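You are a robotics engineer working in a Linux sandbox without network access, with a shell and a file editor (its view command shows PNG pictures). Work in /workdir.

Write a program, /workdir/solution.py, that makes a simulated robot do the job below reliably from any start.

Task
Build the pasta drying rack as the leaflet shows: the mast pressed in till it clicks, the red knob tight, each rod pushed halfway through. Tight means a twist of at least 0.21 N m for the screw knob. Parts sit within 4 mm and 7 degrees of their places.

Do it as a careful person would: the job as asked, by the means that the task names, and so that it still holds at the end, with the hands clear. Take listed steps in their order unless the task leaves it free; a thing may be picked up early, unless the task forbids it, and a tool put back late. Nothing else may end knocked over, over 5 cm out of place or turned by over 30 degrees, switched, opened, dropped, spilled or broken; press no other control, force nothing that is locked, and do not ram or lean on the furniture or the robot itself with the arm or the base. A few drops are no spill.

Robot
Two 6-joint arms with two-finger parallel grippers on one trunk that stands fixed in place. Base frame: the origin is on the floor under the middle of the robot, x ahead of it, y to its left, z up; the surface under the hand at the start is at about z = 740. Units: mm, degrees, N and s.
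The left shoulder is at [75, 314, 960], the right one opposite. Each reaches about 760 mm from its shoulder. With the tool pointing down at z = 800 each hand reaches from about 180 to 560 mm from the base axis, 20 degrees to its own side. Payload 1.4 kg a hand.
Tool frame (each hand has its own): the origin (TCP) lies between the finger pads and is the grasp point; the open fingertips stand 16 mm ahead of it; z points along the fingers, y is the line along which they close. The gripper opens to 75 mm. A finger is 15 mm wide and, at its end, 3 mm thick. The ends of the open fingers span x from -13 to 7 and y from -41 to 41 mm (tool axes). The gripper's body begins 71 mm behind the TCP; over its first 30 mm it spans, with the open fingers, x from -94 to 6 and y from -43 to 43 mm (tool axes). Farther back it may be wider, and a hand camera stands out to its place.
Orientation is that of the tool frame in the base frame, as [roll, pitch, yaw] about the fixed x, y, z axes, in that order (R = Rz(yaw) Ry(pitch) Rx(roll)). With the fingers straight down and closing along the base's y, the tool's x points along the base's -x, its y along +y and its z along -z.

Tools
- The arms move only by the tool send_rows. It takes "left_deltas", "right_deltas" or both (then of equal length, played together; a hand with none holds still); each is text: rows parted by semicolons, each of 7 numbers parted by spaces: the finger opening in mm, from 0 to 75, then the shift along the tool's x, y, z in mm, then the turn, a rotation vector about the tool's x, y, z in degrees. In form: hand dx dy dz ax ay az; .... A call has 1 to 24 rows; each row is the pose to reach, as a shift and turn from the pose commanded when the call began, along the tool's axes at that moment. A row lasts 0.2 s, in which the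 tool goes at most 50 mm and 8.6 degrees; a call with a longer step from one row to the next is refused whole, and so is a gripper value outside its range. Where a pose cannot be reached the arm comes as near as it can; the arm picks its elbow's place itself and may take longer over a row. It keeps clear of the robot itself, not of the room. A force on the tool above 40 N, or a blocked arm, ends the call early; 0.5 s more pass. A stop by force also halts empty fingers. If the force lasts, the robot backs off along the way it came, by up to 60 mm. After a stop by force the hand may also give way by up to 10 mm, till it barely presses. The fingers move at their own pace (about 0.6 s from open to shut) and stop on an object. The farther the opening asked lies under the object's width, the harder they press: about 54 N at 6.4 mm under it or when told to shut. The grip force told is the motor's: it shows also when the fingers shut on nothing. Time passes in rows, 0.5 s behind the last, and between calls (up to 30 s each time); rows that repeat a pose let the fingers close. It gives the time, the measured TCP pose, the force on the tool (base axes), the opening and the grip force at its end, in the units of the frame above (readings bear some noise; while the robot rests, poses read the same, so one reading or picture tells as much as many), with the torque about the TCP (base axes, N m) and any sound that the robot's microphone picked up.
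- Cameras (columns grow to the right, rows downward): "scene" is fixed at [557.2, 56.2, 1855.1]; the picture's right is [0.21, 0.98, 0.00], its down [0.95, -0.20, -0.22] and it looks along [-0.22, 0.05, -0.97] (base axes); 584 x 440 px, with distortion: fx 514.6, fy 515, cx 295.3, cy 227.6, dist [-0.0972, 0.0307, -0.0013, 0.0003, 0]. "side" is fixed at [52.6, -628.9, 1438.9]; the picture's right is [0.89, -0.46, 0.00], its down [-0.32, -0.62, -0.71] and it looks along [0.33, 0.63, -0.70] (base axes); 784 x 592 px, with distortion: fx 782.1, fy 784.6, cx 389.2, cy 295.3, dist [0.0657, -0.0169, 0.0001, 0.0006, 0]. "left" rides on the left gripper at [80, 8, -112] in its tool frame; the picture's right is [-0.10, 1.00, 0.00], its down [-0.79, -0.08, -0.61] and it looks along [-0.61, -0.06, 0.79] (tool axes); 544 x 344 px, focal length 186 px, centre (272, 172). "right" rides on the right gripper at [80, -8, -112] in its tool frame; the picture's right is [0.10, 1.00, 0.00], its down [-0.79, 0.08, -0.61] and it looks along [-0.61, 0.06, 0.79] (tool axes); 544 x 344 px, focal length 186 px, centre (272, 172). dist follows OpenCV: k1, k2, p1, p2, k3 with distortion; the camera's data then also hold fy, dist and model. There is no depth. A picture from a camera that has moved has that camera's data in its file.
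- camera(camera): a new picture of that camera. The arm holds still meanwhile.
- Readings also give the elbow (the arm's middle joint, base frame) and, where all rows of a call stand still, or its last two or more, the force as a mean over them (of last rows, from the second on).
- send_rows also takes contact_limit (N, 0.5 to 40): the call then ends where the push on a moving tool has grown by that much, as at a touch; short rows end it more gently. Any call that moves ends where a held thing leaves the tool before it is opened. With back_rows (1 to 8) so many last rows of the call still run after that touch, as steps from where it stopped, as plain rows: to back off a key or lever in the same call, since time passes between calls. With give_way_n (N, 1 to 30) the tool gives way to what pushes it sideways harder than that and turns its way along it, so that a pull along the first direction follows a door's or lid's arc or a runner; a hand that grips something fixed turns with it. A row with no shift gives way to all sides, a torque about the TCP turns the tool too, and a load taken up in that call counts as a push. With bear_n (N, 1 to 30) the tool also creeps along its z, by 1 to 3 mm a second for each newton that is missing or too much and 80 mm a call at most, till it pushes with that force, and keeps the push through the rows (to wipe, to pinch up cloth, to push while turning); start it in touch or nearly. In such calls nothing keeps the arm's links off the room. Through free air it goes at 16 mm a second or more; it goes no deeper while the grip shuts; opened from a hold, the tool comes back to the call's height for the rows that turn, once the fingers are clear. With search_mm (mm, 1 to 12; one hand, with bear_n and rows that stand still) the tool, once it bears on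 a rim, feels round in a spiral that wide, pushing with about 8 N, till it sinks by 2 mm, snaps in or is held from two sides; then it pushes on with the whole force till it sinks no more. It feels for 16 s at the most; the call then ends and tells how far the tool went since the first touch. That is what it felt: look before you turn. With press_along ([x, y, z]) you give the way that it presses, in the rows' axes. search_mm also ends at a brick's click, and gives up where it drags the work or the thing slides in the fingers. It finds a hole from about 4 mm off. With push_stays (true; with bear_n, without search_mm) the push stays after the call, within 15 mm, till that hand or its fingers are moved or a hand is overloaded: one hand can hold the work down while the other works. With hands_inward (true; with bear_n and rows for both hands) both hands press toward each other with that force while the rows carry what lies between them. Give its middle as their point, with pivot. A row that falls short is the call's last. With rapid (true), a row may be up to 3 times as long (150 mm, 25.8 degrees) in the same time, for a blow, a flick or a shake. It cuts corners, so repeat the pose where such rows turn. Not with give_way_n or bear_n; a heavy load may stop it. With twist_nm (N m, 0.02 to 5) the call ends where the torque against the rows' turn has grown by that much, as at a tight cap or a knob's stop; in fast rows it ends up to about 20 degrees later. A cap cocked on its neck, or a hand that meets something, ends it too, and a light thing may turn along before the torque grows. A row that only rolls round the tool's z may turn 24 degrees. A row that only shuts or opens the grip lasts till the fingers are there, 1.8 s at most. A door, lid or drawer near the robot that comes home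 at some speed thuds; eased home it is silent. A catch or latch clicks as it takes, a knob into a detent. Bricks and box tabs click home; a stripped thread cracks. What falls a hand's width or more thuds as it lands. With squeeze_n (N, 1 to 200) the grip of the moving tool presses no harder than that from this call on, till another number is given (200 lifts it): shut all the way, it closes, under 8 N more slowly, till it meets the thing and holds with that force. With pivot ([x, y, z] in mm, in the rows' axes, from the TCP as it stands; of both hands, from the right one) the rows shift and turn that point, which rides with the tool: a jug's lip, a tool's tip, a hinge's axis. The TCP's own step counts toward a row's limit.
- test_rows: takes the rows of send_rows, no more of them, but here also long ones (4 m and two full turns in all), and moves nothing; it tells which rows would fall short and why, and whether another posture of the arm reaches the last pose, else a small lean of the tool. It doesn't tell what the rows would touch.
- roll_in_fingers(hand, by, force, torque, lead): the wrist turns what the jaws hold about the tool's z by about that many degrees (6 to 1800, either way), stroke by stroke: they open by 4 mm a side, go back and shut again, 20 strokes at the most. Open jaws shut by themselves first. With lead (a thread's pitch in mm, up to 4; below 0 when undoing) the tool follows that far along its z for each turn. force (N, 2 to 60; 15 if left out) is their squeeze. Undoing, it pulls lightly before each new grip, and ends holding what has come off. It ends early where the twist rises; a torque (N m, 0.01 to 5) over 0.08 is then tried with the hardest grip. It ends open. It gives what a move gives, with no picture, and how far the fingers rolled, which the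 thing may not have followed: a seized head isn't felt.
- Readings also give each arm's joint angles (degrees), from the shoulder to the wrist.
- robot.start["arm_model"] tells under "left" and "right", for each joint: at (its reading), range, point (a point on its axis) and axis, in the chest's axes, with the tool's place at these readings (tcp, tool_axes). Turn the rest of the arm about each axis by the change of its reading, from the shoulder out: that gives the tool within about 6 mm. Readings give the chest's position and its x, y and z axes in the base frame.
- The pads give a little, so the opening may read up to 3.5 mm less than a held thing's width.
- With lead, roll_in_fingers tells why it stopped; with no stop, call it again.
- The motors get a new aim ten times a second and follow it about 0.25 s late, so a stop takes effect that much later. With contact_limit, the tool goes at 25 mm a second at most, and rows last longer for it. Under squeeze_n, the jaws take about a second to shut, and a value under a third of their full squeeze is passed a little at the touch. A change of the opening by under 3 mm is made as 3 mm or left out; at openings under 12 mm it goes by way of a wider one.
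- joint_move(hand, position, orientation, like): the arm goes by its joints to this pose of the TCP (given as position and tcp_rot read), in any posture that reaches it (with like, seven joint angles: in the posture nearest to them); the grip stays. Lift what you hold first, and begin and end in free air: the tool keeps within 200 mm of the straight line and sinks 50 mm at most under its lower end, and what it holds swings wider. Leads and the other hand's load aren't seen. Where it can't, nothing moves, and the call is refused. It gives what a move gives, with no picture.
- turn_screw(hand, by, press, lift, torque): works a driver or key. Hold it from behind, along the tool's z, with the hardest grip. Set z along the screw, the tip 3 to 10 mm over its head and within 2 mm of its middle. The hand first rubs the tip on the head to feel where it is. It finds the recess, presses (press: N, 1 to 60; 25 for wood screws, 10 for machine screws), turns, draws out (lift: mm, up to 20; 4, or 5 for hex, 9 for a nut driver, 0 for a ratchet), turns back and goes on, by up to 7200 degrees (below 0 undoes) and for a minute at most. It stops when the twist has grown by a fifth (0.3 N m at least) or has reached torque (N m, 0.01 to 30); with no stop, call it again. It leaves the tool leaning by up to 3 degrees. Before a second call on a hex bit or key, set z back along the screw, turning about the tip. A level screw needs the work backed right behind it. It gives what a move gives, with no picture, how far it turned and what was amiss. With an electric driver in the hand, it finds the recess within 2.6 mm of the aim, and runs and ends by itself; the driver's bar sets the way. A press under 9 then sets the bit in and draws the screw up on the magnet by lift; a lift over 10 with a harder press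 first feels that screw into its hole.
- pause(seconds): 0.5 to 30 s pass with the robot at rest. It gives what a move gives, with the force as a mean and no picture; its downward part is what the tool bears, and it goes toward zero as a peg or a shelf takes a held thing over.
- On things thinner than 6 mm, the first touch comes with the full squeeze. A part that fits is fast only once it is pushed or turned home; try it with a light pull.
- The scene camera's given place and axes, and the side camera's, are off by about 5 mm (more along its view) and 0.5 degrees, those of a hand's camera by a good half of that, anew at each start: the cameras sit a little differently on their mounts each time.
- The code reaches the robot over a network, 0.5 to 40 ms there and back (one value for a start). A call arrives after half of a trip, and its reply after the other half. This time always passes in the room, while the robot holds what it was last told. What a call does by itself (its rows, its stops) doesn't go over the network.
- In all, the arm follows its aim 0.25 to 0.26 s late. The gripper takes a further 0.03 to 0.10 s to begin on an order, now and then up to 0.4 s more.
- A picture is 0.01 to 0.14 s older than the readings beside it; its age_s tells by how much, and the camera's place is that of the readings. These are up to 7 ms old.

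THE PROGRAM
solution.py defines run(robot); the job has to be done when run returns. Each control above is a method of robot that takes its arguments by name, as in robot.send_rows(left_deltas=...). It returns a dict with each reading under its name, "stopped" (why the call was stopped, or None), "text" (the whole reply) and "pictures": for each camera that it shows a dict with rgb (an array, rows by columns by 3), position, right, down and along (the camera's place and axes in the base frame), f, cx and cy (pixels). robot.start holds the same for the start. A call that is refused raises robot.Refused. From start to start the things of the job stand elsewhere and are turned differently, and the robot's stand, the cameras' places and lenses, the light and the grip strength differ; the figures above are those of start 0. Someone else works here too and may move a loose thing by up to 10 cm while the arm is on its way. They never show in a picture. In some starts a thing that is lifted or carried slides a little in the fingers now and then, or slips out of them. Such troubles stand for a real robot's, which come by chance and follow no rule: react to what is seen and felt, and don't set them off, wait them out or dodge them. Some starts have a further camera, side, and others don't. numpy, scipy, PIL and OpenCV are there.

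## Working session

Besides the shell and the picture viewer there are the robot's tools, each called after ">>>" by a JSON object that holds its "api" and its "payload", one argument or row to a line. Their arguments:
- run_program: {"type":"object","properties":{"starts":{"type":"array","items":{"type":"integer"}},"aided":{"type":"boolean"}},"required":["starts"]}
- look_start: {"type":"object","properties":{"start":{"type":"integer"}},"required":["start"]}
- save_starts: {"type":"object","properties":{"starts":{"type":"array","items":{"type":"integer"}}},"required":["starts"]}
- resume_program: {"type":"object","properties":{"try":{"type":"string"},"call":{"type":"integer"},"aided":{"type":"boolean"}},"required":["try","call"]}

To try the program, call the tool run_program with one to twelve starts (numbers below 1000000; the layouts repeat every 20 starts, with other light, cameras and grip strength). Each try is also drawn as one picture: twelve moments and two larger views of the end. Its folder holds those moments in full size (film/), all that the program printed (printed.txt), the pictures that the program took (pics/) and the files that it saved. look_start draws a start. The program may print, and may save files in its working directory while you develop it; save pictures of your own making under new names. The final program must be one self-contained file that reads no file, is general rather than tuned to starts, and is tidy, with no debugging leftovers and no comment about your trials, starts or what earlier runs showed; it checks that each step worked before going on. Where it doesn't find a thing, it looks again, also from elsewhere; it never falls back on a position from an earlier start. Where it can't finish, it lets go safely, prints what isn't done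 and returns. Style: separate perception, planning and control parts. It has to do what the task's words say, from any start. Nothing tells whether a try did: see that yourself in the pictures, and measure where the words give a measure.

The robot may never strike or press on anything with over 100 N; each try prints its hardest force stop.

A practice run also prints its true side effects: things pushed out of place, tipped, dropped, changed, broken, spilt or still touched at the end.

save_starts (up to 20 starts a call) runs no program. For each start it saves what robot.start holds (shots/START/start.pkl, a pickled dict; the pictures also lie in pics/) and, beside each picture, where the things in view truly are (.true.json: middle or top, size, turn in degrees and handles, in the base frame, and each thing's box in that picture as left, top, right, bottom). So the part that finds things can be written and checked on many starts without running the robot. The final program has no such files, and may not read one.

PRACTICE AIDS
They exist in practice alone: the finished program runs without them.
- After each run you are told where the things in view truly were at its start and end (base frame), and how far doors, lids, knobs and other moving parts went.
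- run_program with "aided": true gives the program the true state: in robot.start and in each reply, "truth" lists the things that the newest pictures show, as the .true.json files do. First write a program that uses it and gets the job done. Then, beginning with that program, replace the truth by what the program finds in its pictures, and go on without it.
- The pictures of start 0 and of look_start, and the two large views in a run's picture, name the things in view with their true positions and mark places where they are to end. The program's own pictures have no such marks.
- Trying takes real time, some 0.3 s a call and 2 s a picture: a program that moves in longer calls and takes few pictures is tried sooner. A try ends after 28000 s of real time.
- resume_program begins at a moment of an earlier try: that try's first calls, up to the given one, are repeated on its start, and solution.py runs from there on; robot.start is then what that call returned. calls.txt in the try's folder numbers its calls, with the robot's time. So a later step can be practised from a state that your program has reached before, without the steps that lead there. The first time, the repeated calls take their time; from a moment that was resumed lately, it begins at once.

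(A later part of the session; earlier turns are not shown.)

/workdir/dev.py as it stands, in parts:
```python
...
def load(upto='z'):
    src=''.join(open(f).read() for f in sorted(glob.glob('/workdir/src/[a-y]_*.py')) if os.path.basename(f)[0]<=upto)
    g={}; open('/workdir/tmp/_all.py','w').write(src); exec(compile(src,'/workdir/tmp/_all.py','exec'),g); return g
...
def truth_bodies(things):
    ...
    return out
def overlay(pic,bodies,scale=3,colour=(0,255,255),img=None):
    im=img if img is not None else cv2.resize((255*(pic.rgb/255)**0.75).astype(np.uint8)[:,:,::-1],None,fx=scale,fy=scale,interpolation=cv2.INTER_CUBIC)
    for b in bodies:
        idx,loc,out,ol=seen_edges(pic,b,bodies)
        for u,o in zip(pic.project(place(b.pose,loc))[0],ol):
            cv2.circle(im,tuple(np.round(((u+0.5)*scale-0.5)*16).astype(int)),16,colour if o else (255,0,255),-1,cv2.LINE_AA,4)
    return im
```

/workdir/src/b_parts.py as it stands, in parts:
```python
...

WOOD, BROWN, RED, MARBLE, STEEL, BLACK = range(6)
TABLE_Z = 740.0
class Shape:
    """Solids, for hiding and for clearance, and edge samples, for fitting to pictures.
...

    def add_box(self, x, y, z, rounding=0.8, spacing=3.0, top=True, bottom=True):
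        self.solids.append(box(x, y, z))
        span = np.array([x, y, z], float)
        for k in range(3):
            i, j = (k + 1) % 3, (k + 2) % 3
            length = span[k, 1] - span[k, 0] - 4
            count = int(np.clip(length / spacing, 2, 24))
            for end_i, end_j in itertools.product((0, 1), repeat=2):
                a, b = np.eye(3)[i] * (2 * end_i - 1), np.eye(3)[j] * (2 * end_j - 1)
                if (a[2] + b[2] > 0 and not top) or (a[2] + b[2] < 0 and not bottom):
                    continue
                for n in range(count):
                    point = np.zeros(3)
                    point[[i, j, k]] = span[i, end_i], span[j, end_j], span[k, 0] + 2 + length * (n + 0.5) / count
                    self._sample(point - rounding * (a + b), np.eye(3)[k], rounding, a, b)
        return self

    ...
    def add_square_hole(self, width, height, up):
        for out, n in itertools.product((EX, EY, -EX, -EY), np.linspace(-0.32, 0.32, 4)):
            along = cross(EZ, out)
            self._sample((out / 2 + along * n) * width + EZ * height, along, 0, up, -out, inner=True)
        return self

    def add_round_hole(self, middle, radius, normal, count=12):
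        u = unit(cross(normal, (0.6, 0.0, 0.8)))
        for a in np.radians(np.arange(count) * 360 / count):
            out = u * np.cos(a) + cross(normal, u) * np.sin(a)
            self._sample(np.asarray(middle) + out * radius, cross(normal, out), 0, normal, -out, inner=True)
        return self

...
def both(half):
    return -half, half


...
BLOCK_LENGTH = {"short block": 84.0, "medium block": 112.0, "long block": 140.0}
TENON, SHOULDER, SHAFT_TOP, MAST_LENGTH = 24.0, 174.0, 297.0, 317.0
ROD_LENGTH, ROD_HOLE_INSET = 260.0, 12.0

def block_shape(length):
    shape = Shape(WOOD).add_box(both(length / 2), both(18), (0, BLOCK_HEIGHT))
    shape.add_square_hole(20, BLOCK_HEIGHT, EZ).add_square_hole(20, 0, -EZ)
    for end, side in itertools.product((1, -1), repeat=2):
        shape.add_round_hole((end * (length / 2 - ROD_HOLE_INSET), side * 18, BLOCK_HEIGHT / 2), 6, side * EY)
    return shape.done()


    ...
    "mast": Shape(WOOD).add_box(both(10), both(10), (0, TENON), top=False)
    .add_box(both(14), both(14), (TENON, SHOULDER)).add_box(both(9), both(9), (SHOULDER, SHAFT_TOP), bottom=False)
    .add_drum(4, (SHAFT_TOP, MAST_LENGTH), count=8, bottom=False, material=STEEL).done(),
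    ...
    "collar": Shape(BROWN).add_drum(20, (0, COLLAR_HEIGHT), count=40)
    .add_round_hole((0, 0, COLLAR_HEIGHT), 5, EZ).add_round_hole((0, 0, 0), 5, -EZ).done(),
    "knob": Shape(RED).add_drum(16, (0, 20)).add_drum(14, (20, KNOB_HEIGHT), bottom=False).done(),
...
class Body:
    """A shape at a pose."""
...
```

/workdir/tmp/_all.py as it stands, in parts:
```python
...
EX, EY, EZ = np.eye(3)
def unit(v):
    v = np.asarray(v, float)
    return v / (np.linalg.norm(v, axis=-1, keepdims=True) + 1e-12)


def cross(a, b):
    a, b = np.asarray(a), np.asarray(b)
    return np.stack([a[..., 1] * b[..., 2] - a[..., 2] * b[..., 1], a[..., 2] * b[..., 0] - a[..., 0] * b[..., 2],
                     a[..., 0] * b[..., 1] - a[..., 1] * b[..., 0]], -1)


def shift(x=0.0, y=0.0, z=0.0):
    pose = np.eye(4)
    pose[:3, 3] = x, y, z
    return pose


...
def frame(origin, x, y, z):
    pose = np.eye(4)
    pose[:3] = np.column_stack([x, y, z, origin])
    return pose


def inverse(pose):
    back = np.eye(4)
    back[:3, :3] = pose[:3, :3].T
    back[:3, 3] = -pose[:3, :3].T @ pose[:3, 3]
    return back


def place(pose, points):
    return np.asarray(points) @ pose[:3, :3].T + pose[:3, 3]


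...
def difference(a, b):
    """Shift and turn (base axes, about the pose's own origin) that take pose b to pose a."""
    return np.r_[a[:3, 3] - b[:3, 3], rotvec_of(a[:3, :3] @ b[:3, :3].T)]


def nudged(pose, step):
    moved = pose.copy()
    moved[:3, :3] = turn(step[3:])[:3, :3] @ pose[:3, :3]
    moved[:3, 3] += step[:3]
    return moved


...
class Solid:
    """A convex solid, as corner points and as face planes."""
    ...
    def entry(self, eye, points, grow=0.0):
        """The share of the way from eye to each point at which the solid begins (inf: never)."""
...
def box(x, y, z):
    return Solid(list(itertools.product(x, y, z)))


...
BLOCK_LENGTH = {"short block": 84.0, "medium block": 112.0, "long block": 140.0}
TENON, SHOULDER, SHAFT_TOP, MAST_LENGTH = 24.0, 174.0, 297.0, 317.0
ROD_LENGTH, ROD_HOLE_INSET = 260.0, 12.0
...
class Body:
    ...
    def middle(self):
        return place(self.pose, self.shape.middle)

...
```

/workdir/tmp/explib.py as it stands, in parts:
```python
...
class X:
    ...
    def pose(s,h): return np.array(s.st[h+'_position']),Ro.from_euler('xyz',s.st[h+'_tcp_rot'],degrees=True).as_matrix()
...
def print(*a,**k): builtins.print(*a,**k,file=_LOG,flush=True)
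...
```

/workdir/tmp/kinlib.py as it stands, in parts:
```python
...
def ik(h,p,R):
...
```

View /workdir/tmp/a.png

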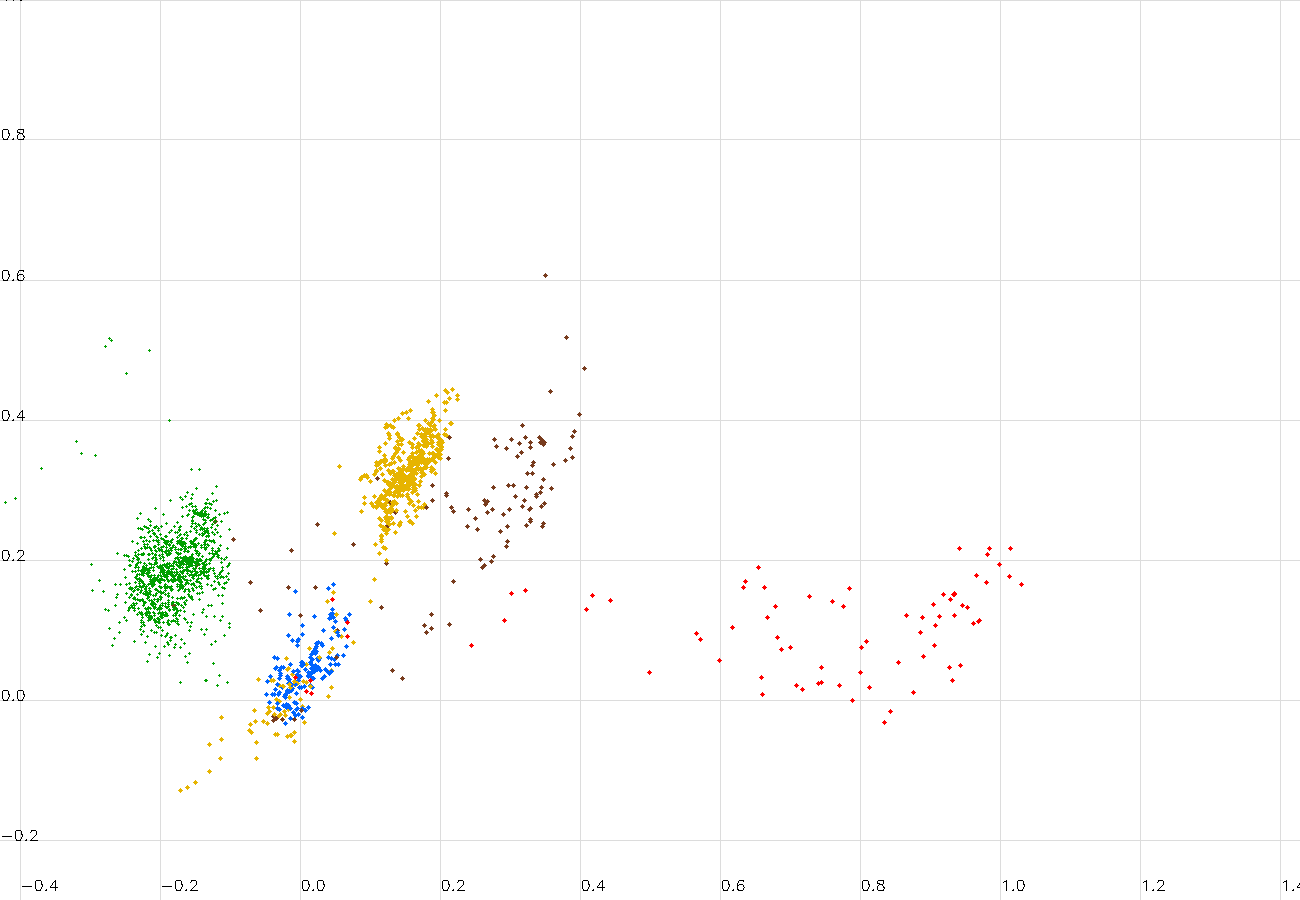

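```bash
cd /workdir; cat > src/d_vision.py <<'E'


# =====================================================================================
# Perception: pictures, edges and the fitting of poses to them
# =====================================================================================

MAT_TINT = np.array([-0.185, 0.185])


def ramp(value, low, high):
    return np.clip((value - low) / (high - low), 0, 1)


def tints(rgb):
    """Log ratios red/green and green/blue, and log brightness."""
    logs = np.log(cv2.GaussianBlur(rgb, (0, 0), 0.7) + 4)
    return logs[..., 0] - logs[..., 1], logs[..., 1] - logs[..., 2], logs.mean(-1)


def colour_cast(rgb):
    """A camera's colour cast, taken from the green table top."""
    red, yellow, light = tints(np.asarray(rgb, np.float32))
    green = (yellow - red > 0.26) & (red < -0.06) & (yellow < 0.4) & (light > 3.8)
    return np.median([red[green], yellow[green]], axis=1) - MAT_TINT if green.sum() > 2000 else np.zeros(2)


class Picture:
    """A picture with its lens. Its pose has x to the right, y down and z along the view."""

    def __init__(self, camera, data, cast=(0.0, 0.0)):
        self.camera = camera
        axes = Rotation.from_matrix(np.column_stack([data["right"], data["down"], data["along"]])).as_matrix()
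        self.given = frame(data["position"], *axes.T)
        self.pose = self.given.copy()
        self.focal = np.array([data["f"], data.get("fy", data["f"])], float)
        self.centre = np.array([data["cx"], data["cy"]], float) - 0.5
        self.dist = np.asarray(data.get("dist", np.zeros(5)), float)
        self.rgb = np.asarray(data["rgb"], np.float32)
        self.size = np.array(self.rgb.shape[1::-1])
        red, yellow, self.light = tints(self.rgb)
        self.red, self.yellow = red - np.float32(cast[0]), yellow - np.float32(cast[1])
        self.screens = []
        self._maps = {}

    def likeness(self, material, blur=0.0):
        """Per pixel, from 0 to 1: how much it looks like the material."""
        if (material, blur) not in self._maps:
            red, yellow, light = self.red, self.yellow, self.light
            if blur:
                like = cv2.GaussianBlur(self.likeness(material), (0, 0), blur)
            elif material == WOOD:
                like = (ramp(red, -0.03, 0.05) * ramp(red + yellow, 0.2, 0.33) * ramp(red - 0.25 * yellow, 0.2, 0.13)
                        * ramp(light, 2.9, 3.4))
            elif material == BROWN:
                like = (ramp(red, 0.04, 0.18) * ramp(red - 0.25 * yellow + 0.12 * (4.2 - light), 0.06, 0.15)
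                        * ramp(red - yellow, 0.42, 0.25) * ramp(light, 5.0, 4.7))
            elif material == RED:
                like = ramp(red - 0.6 * yellow, 0.15, 0.4)
            elif material == MARBLE:
                like = ramp(yellow - red, 0.27, 0.15) * ramp(red + yellow, 0.33, 0.2) * ramp(light, 4.1, 4.6)
            elif material == BLACK:
                like = ramp(np.hypot(red, yellow), 0.2, 0.1) * ramp(light, 4.75, 4.4)
            elif material == MAT:
                like = ramp(red, -0.04, -0.11) * ramp(yellow - red, 0.12, 0.24)
            else:
                like = np.full(red.shape, 0.5)
            self._maps[material, blur] = like.astype(np.float32)
        return self._maps[material, blur]

    def pixels(self, local):
        xy = local[..., :2] / np.maximum(local[..., 2:], 1e-3)
        if self.dist.any():
            k1, k2, p1, p2, k3 = self.dist
            x, y = np.clip(xy[..., 0], -3, 3), np.clip(xy[..., 1], -3, 3)
            r2 = x * x + y * y
            s = np.minimum(r2, 1.2)
            gain = 1 + s * (k1 + s * (k2 + s * k3))
            xy = np.stack([x * gain + 2 * p1 * x * y + p2 * (r2 + 2 * x * x),
                           y * gain + p1 * (r2 + 2 * y * y) + 2 * p2 * x * y], -1)
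        return np.clip(xy * self.focal + self.centre, -3e3, 3e3)

    def project(self, points):
        """Pixels of points, and whether they lie in the picture."""
        local = (points - self.pose[:3, 3]) @ self.pose[:3, :3]
        pixels = self.pixels(local)
        return pixels, (local[..., 2] > 15) & ((pixels > 3) & (pixels < self.size - 4)).all(-1)

    def slopes(self, points):
        """Pixels of points, and their change for a millimetre along each base axis."""
        pixels = self.project(points[:, None] + np.vstack([np.zeros(3), np.eye(3) * 0.01]))[0]
        return pixels[:, 0], (pixels[:, 1:] - pixels[:, :1]) * 100

    def rays(self, pixels):
        lens = np.array([[self.focal[0], 0, self.centre[0]], [0, self.focal[1], self.centre[1]], [0, 0, 1]])
        xy = cv2.undistortPoints(np.asarray(pixels, float).reshape(-1, 1, 2), lens, self.dist).reshape(-1, 2)
        return np.column_stack([xy, np.ones(len(xy))]) @ self.pose[:3, :3].T

    def on_plane(self, pixels, height):
        rays = self.rays(pixels)
        return self.pose[:3, 3] + rays * ((height - self.pose[2, 3]) / np.minimum(rays[:, 2:], -1e-3))


def lookup(image, pixels):
    pixels = np.ascontiguousarray(pixels, np.float32)
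    return cv2.remap(image, pixels, None, cv2.INTER_LINEAR, borderMode=cv2.BORDER_REPLICATE)


def hidden(eye, points, bodies, grow=-0.6):
    """Which points some body hides from the eye."""
    covered = np.zeros(len(points), bool)
    if not len(points):
        return covered
    ways = points - eye
    lengths = (ways * ways).sum(1)
    for body in bodies:
        for solid in body.shape.solids:
            to_middle = place(body.pose, solid.middle) - eye
            along = ways @ to_middle
            share = np.clip(along / lengths, 0, 1)
            miss = share * (share * lengths - 2 * along) + to_middle @ to_middle
            near = np.flatnonzero((miss < (solid.radius + abs(grow)) ** 2) & ~covered)
            if len(near):
                back = inverse(body.pose)
                covered[near] = solid.entry(place(back, eye), place(back, points[near]), grow) < 1
    return covered


class Edges:
    """The edge samples of some bodies that a picture should show, and the edges that it does show near them."""

    def __init__(self, picture, bodies, others=()):
        self.picture, self.bodies = picture, list(bodies)
        columns = [np.concatenate(c) for c in zip(*(self._facing(k, body) for k, body in enumerate(self.bodies)))]
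        eye = picture.pose[:3, 3]
        keep = ~hidden(eye, columns[0], self.bodies + [b for b in others if b not in self.bodies])
        keep[keep] = ~hidden(eye, columns[0][keep], picture.screens, 1.5)
        points, self.local, along, out, self.outline, self.inner, self.material, self.owner = (c[keep] for c in columns)
        self.pixels, slopes = picture.slopes(points)
        tangent = unit(np.einsum("nk,nkd->nd", along, slopes))
        self.normal = tangent[:, ::-1] * (1, -1)
        self.normal *= np.sign(np.einsum("nk,nkd,nd->n", out, slopes, self.normal))[:, None]

    def _facing(self, number, body):
        shape, axes = body.shape, body.pose[:3, :3]
        to_eye = unit(place(inverse(body.pose), self.picture.pose[:3, 3]) - shape.point)
        front_a, front_b = (to_eye * shape.face_a).sum(1), (to_eye * shape.face_b).sum(1)
        lesser, greater = np.minimum(front_a, front_b), np.maximum(front_a, front_b)
        corner, limb = unit(shape.face_a + shape.face_b), shape.side != 0
        out = unit(cross(shape.along, to_eye))
        out *= np.where(limb, shape.side, np.sign((out * corner).sum(1) + 1e-9))[:, None]
        crease = ~limb & ~shape.inner & (lesser > 0.15)
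        outline = limb | (~shape.inner & (lesser < 0.02) & (greater > 0.02))
        local = shape.point + np.where(crease[:, None], corner, out) * shape.radius[:, None]
        points = place(body.pose, local)
        use = (crease | outline | (shape.inner & (front_a > 0.3))) & (np.abs((to_eye * shape.along).sum(1)) < 0.97)
        use &= self.picture.project(points)[1]
        return (points[use], local[use], shape.along[use] @ axes.T, out[use] @ axes.T, outline[use], shape.inner[use],
                shape.materials[use], np.full(use.sum(), number))

    def __len__(self):
        return len(self.owner)

    def points(self):
        poses = np.array([body.pose for body in self.bodies])[self.owner]
        return np.einsum("nij,nj->ni", poses[:, :3, :3], self.local) + poses[:, :3, 3]

    def likeness(self, pixels, blur=0.0, chosen=slice(None)):
        """How much the picture looks like each sample's material at pixels[sample, :]."""
        like, materials = np.zeros(pixels.shape[:2], np.float32), self.material[chosen]
        for material in np.unique(materials):
            like[materials == material] = lookup(self.picture.likeness(material, blur), pixels[materials == material])
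        return like

    def search(self, reach):
        """Notes the three likeliest edges within reach of each sample: their offsets and their merits."""
        steps = np.arange(-reach - 2.5, reach + 2.6, 0.5)
        line = self.pixels[:, None] + steps[:, None] * self.normal[:, None]
        aside = (self.normal[:, ::-1] * (0.8, -0.8))[:, None]
        colour = sum(lookup(self.picture.rgb, line + k * aside) for k in (-1, 0, 1)) / 3
        change = colour[:, 2:] + np.roll(colour, -1, 1)[:, 2:] * 0.5 - colour[:, :-2] - np.roll(colour, 1, 1)[:, :-2] * 0.5
        grey = change.mean(-1, keepdims=True)
        strength = np.sqrt(grey[..., 0] ** 2 + 1.5 * ((change - grey) ** 2).sum(-1))
        like = self.likeness(line)
        before, here, after = strength[:, 3:-5], strength[:, 4:-4], strength[:, 5:-3]
        inside, outside = np.maximum(like[:, 2:-8], like[:, :-10]), np.minimum(like[:, 8:-2], like[:, 10:])
        fitting = np.where(self.outline[:, None], (0.08 + inside) * (1.08 - 0.75 * outside),
                           np.where(self.inner[:, None], 0.4 * inside, 0.5 * np.minimum(inside, outside)))
        fitting[self.material == STEEL] = 0.5
        contrast = here / (0.12 * colour.mean(-1)[:, 5:-5] + 6)
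        merit = np.where((here >= before) & (here > after), fitting * contrast ** 2 / (1 + contrast ** 2), 0)
        offset = steps[5:-5] + 0.25 * (after - before) / np.maximum(2 * here - before - after, 1e-3)
        best = np.argsort(-merit, axis=1)[:, :3]
        self.merit = np.take_along_axis(merit, best, 1)
        self.found = np.where(self.merit > 0, np.take_along_axis(offset, best, 1), 0)

    def misses(self, spread):
        """Per sample: its distance in pixels from its edge, the trust in that, and the distance's slope."""
        points = self.points()
        pixels, slopes = self.picture.slopes(points)
        gaps = ((pixels - self.pixels) * self.normal).sum(1)[:, None] - self.found
        odds = self.merit * np.exp(-0.5 * (gaps / spread) ** 2)
        total = odds.sum(1) + 1e-9
        trust = total / (total + 0.12) * (odds * self.merit).sum(1) / total
        return (odds * gaps).sum(1) / total, trust, np.einsum("nkd,nd->nk", slopes, self.normal), points


class Node:
    """Things that move as one in a fit, with a prior for the frame that they ride on."""

    def __init__(self, members, pivot, sigma, mean=None):
        self.members, self.pose = list(members), pivot.copy()
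        self.offsets = [inverse(pivot) @ member.pose for member in self.members]
        self.mean = self.pose.copy() if mean is None else mean
        sigma = np.asarray(sigma, float)
        self.covariance = np.diag(sigma ** 2) if sigma.ndim == 1 else sigma
        self.information = np.linalg.inv(self.covariance)

    def move(self, step):
        self.pose = nudged(self.pose, step)
        for member, offset in zip(self.members, self.offsets):
            member.pose = self.pose @ offset

    def lever(self, points):
        """How points riding on the node move with its step: one 3 x 6 matrix each."""
        arms = np.radians(points - self.pose[:3, 3])
        return np.concatenate([np.broadcast_to(np.eye(3), (len(arms), 3, 3)),
                               cross(np.eye(3)[None], arms[:, None]).transpose(0, 2, 1)], 2)


class Fit:
    """Moves cameras and bodies till the bodies' edges lie on those in the pictures."""

    EDGE_SIGMA = 0.7

    def __init__(self, pictures, bodies, others=()):
        self.pictures, self.bodies, self.others = list(pictures), list(bodies), list(others)
        self.nodes, self.ties, self.edges = [], [], []

    def free(self, members, pivot, sigma, mean=None):
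        self.nodes.append(Node(members, pivot, sigma, mean))
        return self.nodes[-1]

    def tie(self, carrier, rider, sigma, offset=None):
        """The rider keeps its place on the carrier, within sigma along and about the carrier's axes."""
        offset = inverse(carrier.pose) @ rider.pose if offset is None else offset
        sigma = np.asarray(sigma, float)
        self.ties.append((carrier, rider, offset, np.diag(sigma ** -2) if sigma.ndim == 1 else np.linalg.inv(sigma)))

    def scatter(self, node, picture, bodies, covariance=None, blurs=(4.0, 2.5, 1.5), draws=400, caution=0.004):
        """A wide, coarse search for one node by the colours on both sides of the outlines."""
        rng = np.random.default_rng(0)
        prior = node.covariance if covariance is None else covariance
        information, spread, gone, sign = np.linalg.inv(prior), prior * 1.5, np.zeros(6), -1 if picture in node.members else 1
        score = 0.0
        for blur in blurs:
            edges = Edges(picture, bodies, self.bodies + self.others)
            chosen = np.flatnonzero(edges.outline & (edges.material != STEEL))
            if len(chosen) < 6:
                return 0.0
            chosen = chosen[np.linspace(0, len(chosen) - 1, min(len(chosen), 160)).astype(int)]
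            points = edges.points()[chosen]
            levers, mean = sign * node.lever(points), np.zeros(6)
            local, levers = (points - picture.pose[:3, 3]) @ picture.pose[:3, :3], picture.pose[:3, :3].T @ levers
            across = edges.normal[chosen, None] * (blur + 0.5)
            for count in (draws, draws // 3):
                steps = mean + rng.standard_normal((count, 6)) @ np.linalg.cholesky(spread).T
                steps[0] = mean
                pixels = picture.pixels(local[:, None] + (levers @ steps.T).transpose(0, 2, 1))
                scores = (edges.likeness(pixels - across, blur, chosen) - edges.likeness(pixels + across, blur, chosen)).mean(0)
                order = np.argsort(caution * np.einsum("ki,ij,kj->k", gone + steps, information, gone + steps) - scores)
                mean, score = steps[order[0]], scores[order[0]]
                offsets = steps[order[:count // 16]] - mean
                spread = 0.75 * offsets.T @ offsets / len(offsets) + 0.12 * spread
            node.move(mean)
            gone += mean
        return score

    def solve(self, reaches=(6, 3, 2)):
        for reach in reaches:
            self.edges = [e for e in (Edges(picture, self.bodies, self.others) for picture in self.pictures) if len(e)]
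            for edges in self.edges:
                edges.search(reach)
            for spread in np.geomspace(0.5 * reach, max(0.2 * reach, 0.6), 3):
                self._step(spread)
        return self

    def _step(self, spread):
        count = 6 * len(self.nodes)
        matrix, pull = np.zeros((count, count)), np.zeros(count)
        slot = {node: slice(6 * k, 6 * k + 6) for k, node in enumerate(self.nodes)}
        for node, s in slot.items():
            matrix[s, s] += node.information
            pull[s] += node.information @ difference(node.mean, node.pose)
        for carrier, rider, offset, information in self.ties:
            axes = np.kron(np.eye(2), carrier.pose[:3, :3].T)
            rows = np.zeros((6, count))
            rows[:, slot[rider]] = np.eye(6)
            rows[:, slot[carrier]] = -np.vstack([carrier.lever(rider.pose[None, :3, 3])[0], np.eye(6)[3:]])
            rows = axes @ rows
            matrix += rows.T @ information @ rows
            pull += rows.T @ information @ axes @ difference(carrier.pose @ offset, rider.pose)
        for edges in self.edges:
            gaps, trust, slopes, points = edges.misses(spread)
            rows = np.zeros((len(edges), count))
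            for node, s in slot.items():
                sign = np.array([body in node.members for body in edges.bodies], float)[edges.owner]
                sign -= edges.picture in node.members
                if sign.any():
                    rows[:, s] = np.hstack([slopes, cross(np.radians(points - node.pose[:3, 3]), slopes)]) * sign[:, None]
            weighted = rows.T * (trust / max(self.EDGE_SIGMA, spread) ** 2)
            matrix += weighted @ rows
            pull -= weighted @ gaps
        self._covariance, self._slot = np.linalg.inv(matrix), slot
        step = self._covariance @ pull
        for node, s in slot.items():
            node.move(step[s])

    def covariance(self, node, relative_to=None):
        rows = np.zeros((6, len(self._covariance)))
        rows[:, self._slot[node]] = np.eye(6)
        if relative_to is not None:
            rows[:, self._slot[relative_to]] = -np.vstack([relative_to.lever(node.pose[None, :3, 3])[0], np.eye(6)[3:]])
        return rows @ self._covariance @ rows.T

    def support(self, bodies=None, picture=None):
        """The share of the outline samples that lie on a fitting edge, and how many such samples there are."""
        hits = total = 0
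        for edges in self.edges:
            if picture is None or edges.picture is picture:
                mine = np.array([bodies is None or body in bodies for body in edges.bodies])[edges.owner]
                mine &= edges.outline & (edges.material != STEEL)
                hits, total = hits + (edges.misses(0.7)[1][mine] > 0.1).sum(), total + mine.sum()
        return hits / max(total, 1), int(total)
E
sed -i 's/^WOOD, BROWN, RED, MARBLE, STEEL, BLACK = range(6)/WOOD, BROWN, RED, MARBLE, STEEL, BLACK, MAT = range(7)/' src/b_parts.py
python3 - <<'E'
s=open('/workdir/dev.py').read()
a=s.index('def overlay')
s=s[:a]+'''def overlay(pic,bodies,scale=3,colour=(0,255,255),img=None,others=()):
    im=img if img is not None else cv2.resize((255*(pic.rgb/255)**0.75).astype(np.uint8)[:,:,::-1],None,fx=scale,fy=scale,interpolation=cv2.INTER_CUBIC)
    e=Edges(pic,bodies,others)
    for u,o in zip(e.pixels,e.outline):
        cv2.circle(im,tuple(np.round(((u+0.5)*scale-0.5)*16).astype(int)),int(6+3*scale),colour if o else (255,0,255),-1,cv2.LINE_AA,4)
    return im
def grid(ims,n,out='/workdir/tmp/a.png'):
    H=max(i.shape[0] for i in ims); W=max(i.shape[1] for i in ims)
    ims=[cv2.copyMakeBorder(i,0,H-i.shape[0],0,W-i.shape[1],0) for i in ims]
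    while len(ims)%n: ims.append(ims[0]*0)
    cv2.imwrite(out,np.vstack([np.hstack(ims[i:i+n]) for i in range(0,len(ims),n)]))
def read_pose(o,h):
    T=shift(*o[h+'_position']); T[:3,:3]=Rotation.from_euler('xyz',o[h+'_tcp_rot'],degrees=True).as_matrix(); return T
'''
open('/workdir/dev.py','w').write(s)
E
cat > tmp/v2.py <<'E'
from dev import *
import time
sys.path.insert(0,'tmp'); import kin
st,log=pickle.load(open('runs/003_start0/log.pkl','rb'))
B=truth_bodies(json.load(open('shots/0/pics/000_scene.true.json'))['things'])
cast={c:colour_cast(p['rgb']) for c,p in st['pictures'].items()}; print(cast)
ims=[];out=[]
for n,k,o in [('camera',{'camera':c},st) for c in ('left','right')]+log:
    if n!='camera' or k['camera'] not in('left','right'): continue
    h=k['camera']; p=Picture(h,o['pictures'][h],cast[h]); T=read_pose(o,h)
    g=Shape(BLACK); g.solids=[box((-94,6),(-75,75),(-140,-60))]+[Solid([(7,s*37,16),(-8,s*37,16),(7,s*41,16),(-8,s*41,16),(6,s*37,-71),(-75,s*37,-71),(6,s*70,-71),(-75,s*70,-71)]) for s in(1,-1)]
    gb=Body('hand',T.copy(),g); p.screens=[gb]
    t=time.time()
    f=Fit([p],B); nd=f.free([p,gb],T,[8,8,8,3,3,3]); sc=f.scatter(nd,p,B,blurs=(7,4,2.5,1.5),caution=0.001); t1=time.time(); f.solve()
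    e=difference(nd.pose,T); q=kin.ik(h,T[:3,3],T[:3,:3]); qt=kin.ik(h,nd.pose[:3,3],nd.pose[:3,:3])
    print(h,'%.2f %.2f'%(t1-t,time.time()-t1),'sc %.2f'%sc,'sup %.2f %d'%f.support(),'err',e,'dq',qt-q)
    ims.append(overlay(p,B,1)); out.append((p.camera,o,nd.pose))
grid(ims[:15],3); pickle.dump(out,open('tmp/fit003.pkl','wb'))
E
./py tmp/v2.py
```

```text
{'scene': array([ 0.02, -0.  ]), 'right': array([0.03, 0.04]), 'left': array([0.02, 0.02]), 'side': array([0.05, 0.02])}
left 0.14 0.09 sc 0.53 sup 0.97 884 err [  6.29 -11.1    1.42  -4.36  -1.19   1.55] dq [ 0.04  1.38 -1.89  2.61  4.04 -1.38]
right 0.14 0.10 sc 0.72 sup 0.99 1102 err [-6.88  7.85  1.95  1.54 -3.22  3.22] dq [ 2.53 -2.62  2.55 -3.27  1.26 -0.73]Traceback (most recent call last):
  File "/workdir/tmp/v2.py", line 10, in <module>
    h=k['camera']; p=Picture(h,o['pictures'][h],cast[h]); T=read_pose(o,h)
                                                            ~~~~~~~~~^^^^^
  File "/workdir/dev.py", line 30, in read_pose
    T=shift(*o[h+'_position']); T[:3,:3]=Rotation.from_euler('xyz',o[h+'_tcp_rot'],degrees=True).as_matrix(); return T
             ~^^^^^^^^^^^^^^^
KeyError: 'left_position'
```

```bash
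cd /workdir; cat >> dev.py <<'E'
def walk(run):
    st,log=pickle.load(open(f'/workdir/runs/{run}/log.pkl','rb')); cur=dict(st); out=[]
    for n,k,o in log:
        cur=dict(cur); cur.update(o); out.append((n,k,cur))
    return st,out
E
sed -i "s/^st,log=.*/st,log=walk('003_start0')/" tmp/v2.py; ./py tmp/v2.py
```

```text
{'scene': array([ 0.02, -0.  ]), 'right': array([0.03, 0.04]), 'left': array([0.02, 0.02]), 'side': array([0.05, 0.02])}
left 0.14 0.08 sc 0.53 sup 0.97 884 err [  6.29 -11.1    1.42  -4.36  -1.19   1.55] dq [ 0.04  1.38 -1.89  2.61  4.04 -1.38]
right 0.14 0.10 sc 0.72 sup 0.99 1102 err [-6.88  7.85  1.95  1.54 -3.22  3.22] dq [ 2.53 -2.62  2.55 -3.27  1.26 -0.73]
left 0.10 0.05 sc 0.71 sup 1.00 304 err [ 9.7  -9.88  2.6  -4.58 -1.2   0.95] dq [-0.26  1.82 -2.98  3.74  3.96 -1.18]
left 0.12 0.06 sc 0.64 sup 0.92 340 err [ 5.04 -7.86  1.6  -4.54 -0.41  1.75] dq [ 0.61  1.45 -2.7   3.32  4.05 -1.08]
left 0.12 0.06 sc 0.61 sup 0.91 367 err [ 1.26 -8.29 -1.35 -4.43  0.94  0.36] dq [ 0.44  1.69 -2.25  3.29  3.3  -1.02]
left 0.10 0.06 sc 0.68 sup 0.94 338 err [ 2.05 -2.96  0.22 -3.82  2.29  0.44] dq [ 1.67  2.35 -3.12  3.35  3.78  0.32]
left 0.12 0.06 sc 0.63 sup 0.88 395 err [ 3.86 -5.25  4.22 -3.41  1.56  1.31] dq [ 0.83  1.79 -3.18  3.35  3.2  -0.38]
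left 0.10 0.04 sc 0.72 sup 0.92 177 err [ 0.99 -3.8   1.56 -3.77  2.01  0.79] dq [ 0.83  2.35 -4.43  4.66  3.35 -0.49]
left 0.08 0.03 sc 0.69 sup 1.00 115 err [-1.25 -1.33 -1.42 -4.06  3.08 -0.42] dq [ 1.    4.11 -8.22  7.97  3.62  0.01]
left 0.08 0.04 sc 0.42 sup 0.57 120 err [-1.2   1.83 -6.15 -2.93  3.69  0.24] dq [ 1.17  3.89 -6.75  6.58  3.02 -0.29]
left 0.11 0.05 sc 0.58 sup 0.82 307 err [-1.2   3.05 -0.92 -2.34  3.14  0.46] dq [ 1.56  1.8  -2.99  3.66  3.2   0.4 ]
left 0.11 0.05 sc 0.68 sup 0.91 373 err [ 2.94  4.19  2.5  -2.09  2.93  1.43] dq [ 1.99  2.08 -3.54  3.7   2.81  0.63]
left 0.12 0.06 sc 0.58 sup 0.93 627 err [ 0.84  2.24  3.59 -1.14  3.53  1.24] dq [ 2.3   1.76 -2.48  3.33  2.67  1.06]
left 0.13 0.07 sc 0.61 sup 0.90 497 err [ 3.12  5.85  1.94 -0.63  3.33  1.79] dq [ 2.15  1.63 -2.67  3.28  2.54  0.46]
left 0.11 0.05 sc 0.52 sup 0.92 453 err [-0.1   8.69 -2.29 -0.31  3.92 -0.29] dq [ 1.62  2.32 -4.47  5.3   2.95  0.82]
left 0.11 0.05 sc 0.45 sup 0.87 495 err [-3.87 -0.43 -5.53 -1.21  2.71 -0.78] dq [ 0.93  1.05 -0.83  2.12  2.49 -0.11]
left 0.01 0.01 sc 0.00 sup 0.00 0 err [0. 0. 0. 0. 0. 0.] dq [0. 0. 0. 0. 0. 0.]
right 0.11 0.07 sc 0.62 sup 0.88 764 err [-3.96 -0.48  3.39 -0.17 -3.39  3.13] dq [ 0.98 -4.04  3.85 -3.1   0.88 -2.15]
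right 0.09 0.04 sc 0.67 sup 0.91 299 err [-5.38  1.57  7.02 -0.66 -4.44  2.9 ] dq [ 0.88 -5.34  7.56 -6.52  0.85 -2.32]
right 0.11 0.06 sc 0.71 sup 0.97 639 err [ 0.18 -1.59  7.49 -0.92 -4.29  2.02] dq [ 0.75 -4.23  3.13 -2.53  1.47 -1.68]
```

View /workdir/tmp/a.png

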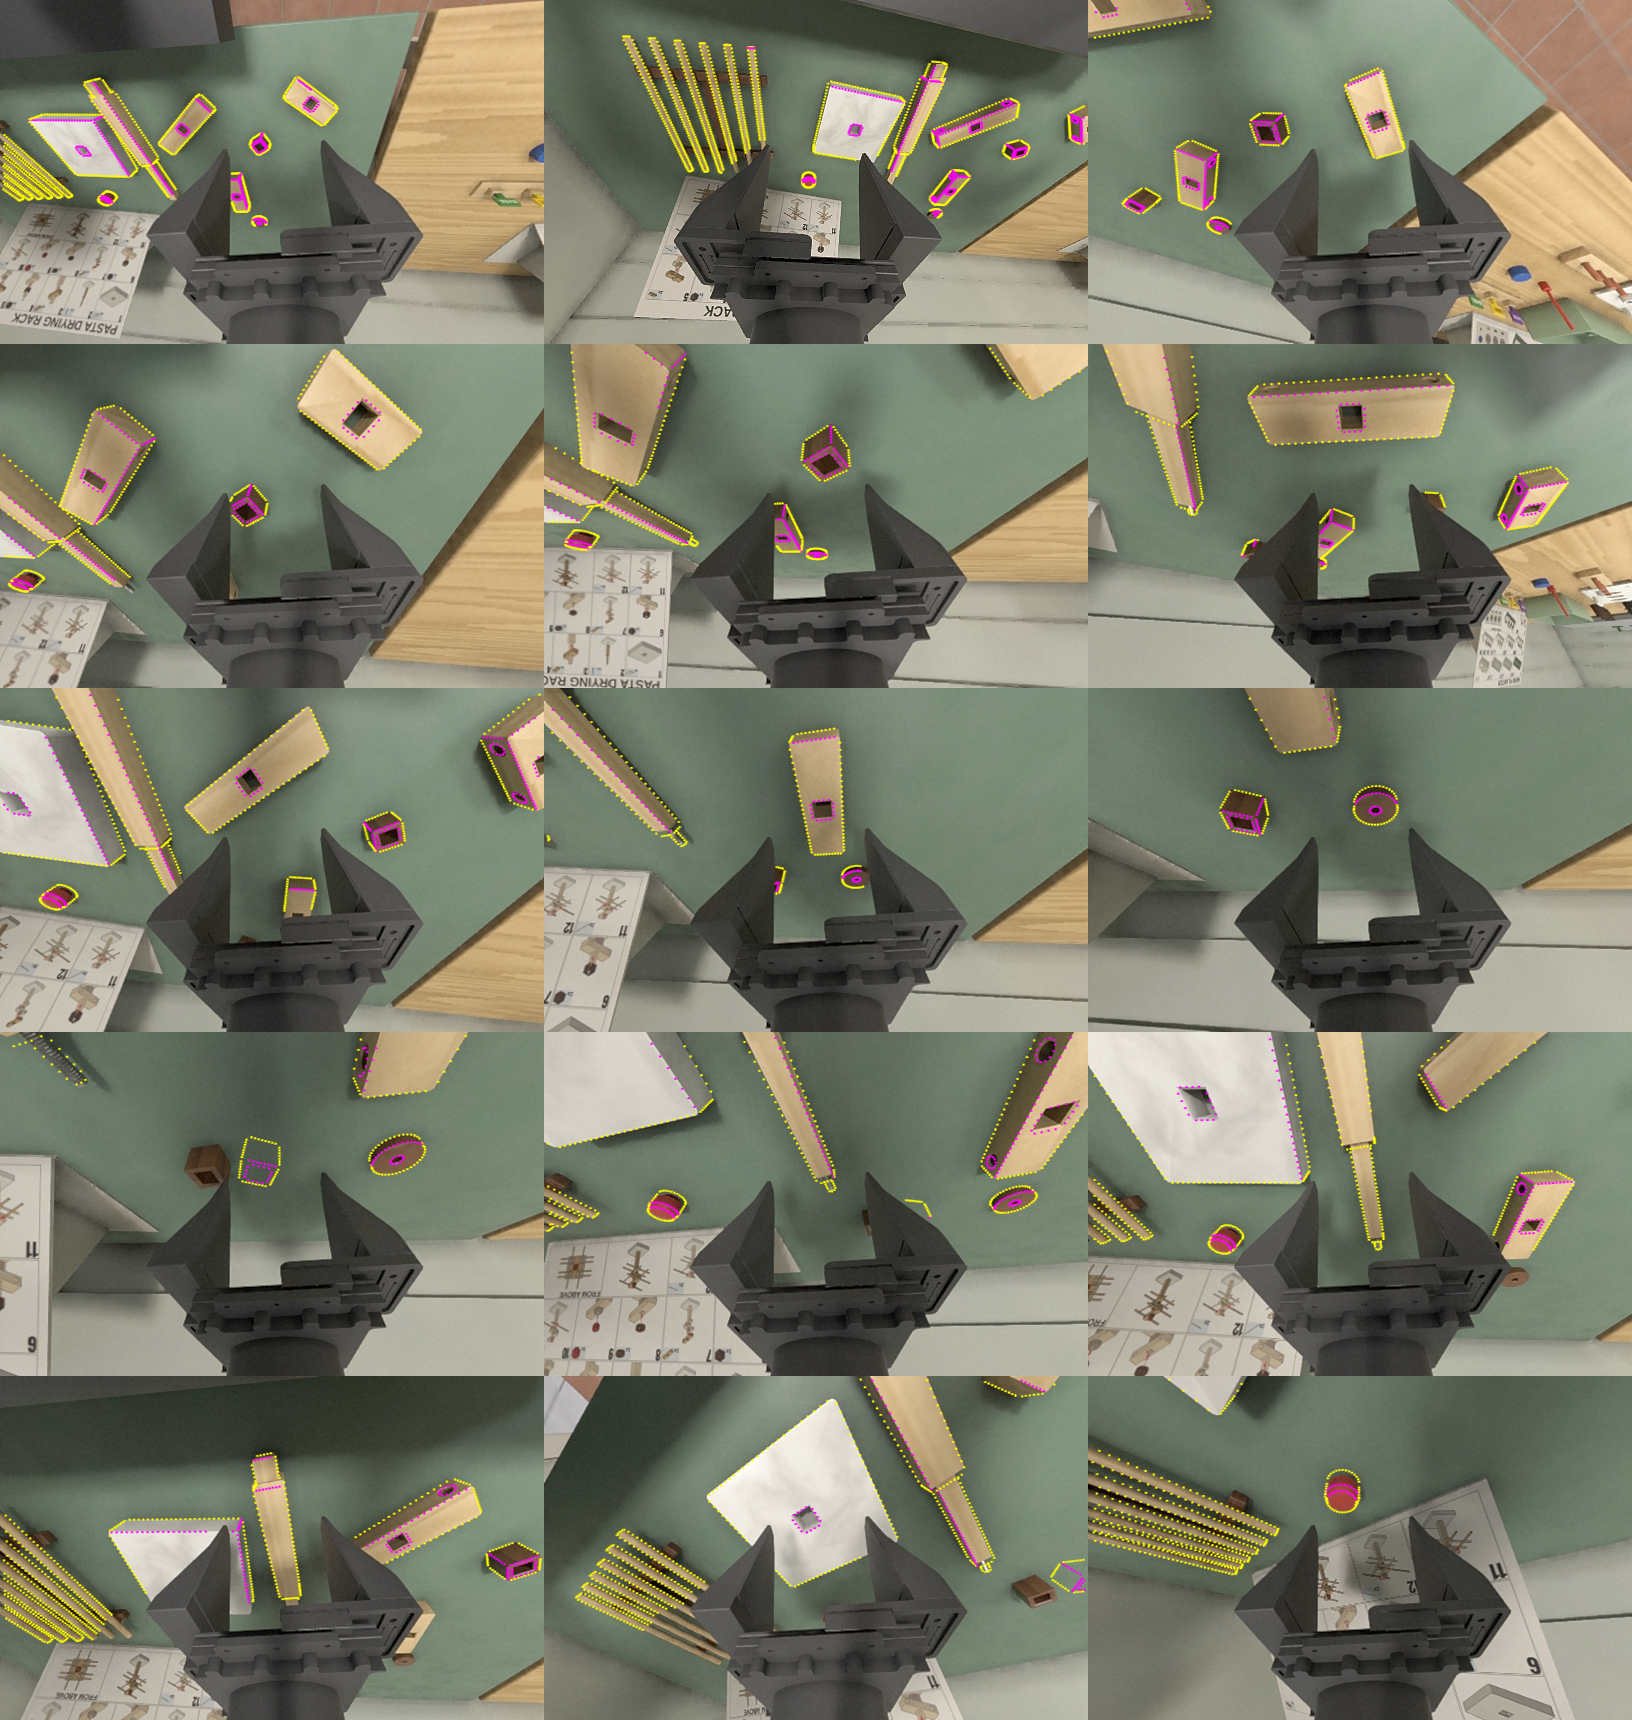

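```bash
cd /workdir; cat > tmp/dims.py <<'E'
from dev import *
def dim_fields(e):
    L=e.local; kind=np.array([b.kind for b in e.bodies])[e.owner]; F={}
    sxy=np.sign(L)*[1,1,0]; rad=unit(L*[1,1,0]); z=L[:,2]; m=kind=='mast'; w=np.abs(L[:,:2]).max(1); st=e.material==STEEL
    big=(np.abs(L)>(w[:,None]-1.6))*sxy
    F['thick half']=big*(m&(w>12.3))[:,None]
    F['shaft half']=big*(m&~st&(w<12.3)&(z>100))[:,None]
    F['tenon half']=big*(m&(w<12.3)&(z<100))[:,None]
    F['stud r']=rad*st[:,None]
    F['TENON']=EZ*(m&(w>12.3)&(z<TENON+1.5))[:,None]
    F['SHOULDER']=EZ*(m&(w>12.3)&(z>SHOULDER-1.5))[:,None]
    F['SHAFT_TOP']=EZ*(m&~st&(z>SHAFT_TOP-1.5))[:,None]
    F['stud top']=EZ*(st&(z>MAST_LENGTH-1.2))[:,None]
    bl=np.char.endswith(kind,'block'); sq=e.inner&(w<12)
    F['block hole']=big*(bl&sq)[:,None]; F['spacer hole']=big*((kind=='spacer')&e.inner)[:,None]; F['socket']=big*((kind=='foot')&e.inner)[:,None]
    half=np.array([BLOCK_LENGTH.get(k,0)/2 for k in kind]); rh=bl&e.inner&~sq
    c=np.column_stack([np.sign(L[:,0])*(half-ROD_HOLE_INSET),L[:,1],np.full(len(L),12)])
    F['rodhole r']=unit(L-c)*rh[:,None]; F['rodhole out']=sxy*[1,0,0]*rh[:,None]; F['rodhole z']=EZ*rh[:,None]
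    F['block half w']=sxy*[0,1,0]*(bl&(np.abs(L[:,1])>16.5))[:,None]
    F['spacer half']=big*((kind=='spacer')&~e.inner)[:,None]
    F['collar r']=rad*((kind=='collar')&~e.inner)[:,None]; F['collar hole']=rad*((kind=='collar')&e.inner)[:,None]
    k=kind=='knob'; r=np.hypot(L[:,0],L[:,1])
    F['knob r']=rad*(k&(r>15))[:,None]; F['knob r2']=rad*(k&(r<15))[:,None]; F['knob step']=EZ*(k&(r>15)&(z>18.8))[:,None]; F['knob top']=EZ*(k&(z>25))[:,None]
    F['rod r']=rad*(kind=='rod')[:,None]
    F['foot half']=big*((kind=='foot')&~e.inner)[:,None]
    return F
def dims(f):
    names=None; A=[];b=[];W=[]
    n=6*len(f.nodes)
    for e in f.edges:
        gaps,trust,slopes,points=e.misses(1.0); F=dim_fields(e); names=list(F)
        R=np.array([x.pose[:3,:3] for x in e.bodies])[e.owner]; sl=np.einsum('ni,nij->nj',slopes,R)
        rows=np.zeros((len(e),n))
        for k,node in enumerate(f.nodes):
            sign=np.array([x in node.members for x in e.bodies],float)[e.owner]-(e.picture in node.members)
            rows[:,6*k:6*k+6]=np.hstack([slopes,cross(np.radians(points-node.pose[:3,3]),slopes)])*sign[:,None]
        p=e.picture; li=lookup(p.light,(e.pixels-2*e.normal)[:,None])[:,0]-lookup(p.light,(e.pixels+2*e.normal)[:,None])[:,0]
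        A.append(np.column_stack([rows]+[(F[k]*sl).sum(1) for k in names]+[e.outline*1.0,np.clip(li,-1,1)*e.outline])); b.append(-gaps); W.append(trust/0.5**2)
    names+=['bias px','bias per log contrast']
    A=np.vstack(A);b=np.concatenate(b);W=np.concatenate(W); M=A.T*W@A; g=A.T@(W*b)
    for k,node in enumerate(f.nodes):
        s=slice(6*k,6*k+6); M[s,s]+=node.information; g[s]+=node.information@difference(node.mean,node.pose)
    M[n:,n:]+=np.eye(len(names))*0.1
    C=np.linalg.inv(M); x=C@g
    print('; '.join('%s %+.2f(%.2f)'%(k,v,s) for k,v,s in zip(names,x[n:],np.sqrt(np.diag(C))[n:])))
    print('rms',np.sqrt((W*(A@x-b)**2).sum()/W.sum()))
if __name__=='__main__':
    st,log=walk('003_start0')
    B=truth_bodies(json.load(open('shots/0/pics/000_scene.true.json'))['things']); B=[b for b in B if not(b.kind=='spacer' and b.middle[0]>500)]
    cast={c:colour_cast(p['rgb']) for c,p in st['pictures'].items()}
    g=Shape(BLACK); g.solids=[box((-94,6),(-75,75),(-140,-60))]+[Solid([(7,s*37,16),(-8,s*37,16),(7,s*41,16),(-8,s*41,16),(6,s*37,-71),(-75,s*37,-71),(6,s*70,-71),(-75,s*70,-71)]) for s in(1,-1)]
    P=[];f=Fit([],B); rec=[]
    for h,o,Tt in pickle.load(open('tmp/fit003.pkl','rb')):
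        T=read_pose(o,h); p=Picture(h,o['pictures'][h],cast[h]); p.pose=Tt@inverse(T)@p.pose; gb=Body('hand',Tt,g); p.screens=[gb]
        if np.allclose(T,Tt): continue
        f.pictures.append(p); rec.append((h,o,f.free([p,gb],Tt,[8,8,8,3,3,3])))
    for b in B: f.free([b],shift(*b.middle),[.3,.3,.05,.05,.05,.3])
    f.solve((4,3,2.5)); dims(f)
    pickle.dump([(h,o,n.pose,f.covariance(n)) for h,o,n in rec],open('tmp/fit003b.pkl','wb'))
E
./py tmp/dims.py
```

```text
thick half +0.40(0.03); shaft half -0.44(0.02); tenon half +0.28(0.09); stud r -0.10(0.11); TENON -3.63(0.29); SHOULDER -3.36(0.20); SHAFT_TOP -3.74(0.31); stud top -2.10(0.36); block hole -0.95(0.08); spacer hole -0.96(0.14); socket -0.18(0.14); rodhole r -0.28(0.12); rodhole out -1.00(0.17); rodhole z +0.31(0.16); block half w +0.17(0.02); spacer half +0.05(0.04); collar r +0.20(0.06); collar hole -0.63(0.17); knob r -0.41(0.06); knob r2 +0.47(0.08); knob step -0.48(0.15); knob top -2.61(0.12); rod r -0.00(0.02); foot half +0.24(0.04); bias px -0.22(0.02); bias per log contrast -0.02(0.02)
rms 0.35454829145135036
```

```bash
cd /workdir; python3 - <<'E'
s=open('src/b_parts.py').read()
s=s.replace("24.0, 174.0, 297.0, 317.0","22.0, 172.0, 295.0, 317.0").replace("260.0, 12.0","260.0, 13.0").replace("add_square_hole(20,","add_square_hole(18,").replace("both(9), both(9)","both(8), both(8)")
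s=s.replace("rounding=0.8","rounding=0.5").replace("5, EZ).add_round_hole((0, 0, 0), 5,","4.4, EZ).add_round_hole((0, 0, 0), 4.4,").replace("/ 2), 6, side","/ 2), 5.7, side")
open('src/b_parts.py','w').write(s)
E
cat >> tmp/dims.py <<'E'
    ims=[]
    for i,kind,pt,r in ((11,'mast',(0,0,15),30),(10,'mast',(0,0,172),30),(9,'mast',(0,0,295),40),(7,'mast',(0,0,295),40),(12,'mast',(0,0,295),30),(12,'mast',(0,0,172),40),(13,'knob',(0,0,13),28),(6,'knob',(0,0,13),25),(9,'knob',(0,0,13),25),(4,'mast',(0,0,295),30),(5,'mast',(0,0,295),30),(8,'collar',(0,0,4),30)):
        p=f.pictures[i+1 if i<1 else i]; b=[b for b in B if b.kind==kind][0]
        best=p
        u=p.project(place(b.pose,[pt]))[0][0]
        im=overlay(p,B,6); im=cv2.copyMakeBorder(im,r*6,r*6,r*6,r*6,0); x,y=(u*6).astype(int)
        if 0<x<544*6 and 0<y<344*6: ims.append(cv2.resize(im[y:y+12*r,x:x+12*r],(400,400)))
    grid(ims,4)
E
./py tmp/dims.py
```

```text
thick half +0.34(0.03); shaft half +0.39(0.02); tenon half +0.25(0.09); stud r +0.01(0.10); TENON -2.55(0.22); SHOULDER -1.87(0.18); SHAFT_TOP -3.45(0.23); stud top -2.78(0.30); block hole -0.31(0.06); spacer hole -0.44(0.12); socket -0.15(0.14); rodhole r -0.03(0.10); rodhole out -0.59(0.14); rodhole z +0.38(0.15); block half w +0.13(0.02); spacer half +0.02(0.04); collar r +0.29(0.06); collar hole -0.15(0.16); knob r -0.36(0.06); knob r2 +0.50(0.08); knob step -0.43(0.15); knob top -2.58(0.12); rod r -0.01(0.02); foot half +0.26(0.04); bias px -0.25(0.02); bias per log contrast +0.02(0.02)
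rms 0.3444715384967518
```

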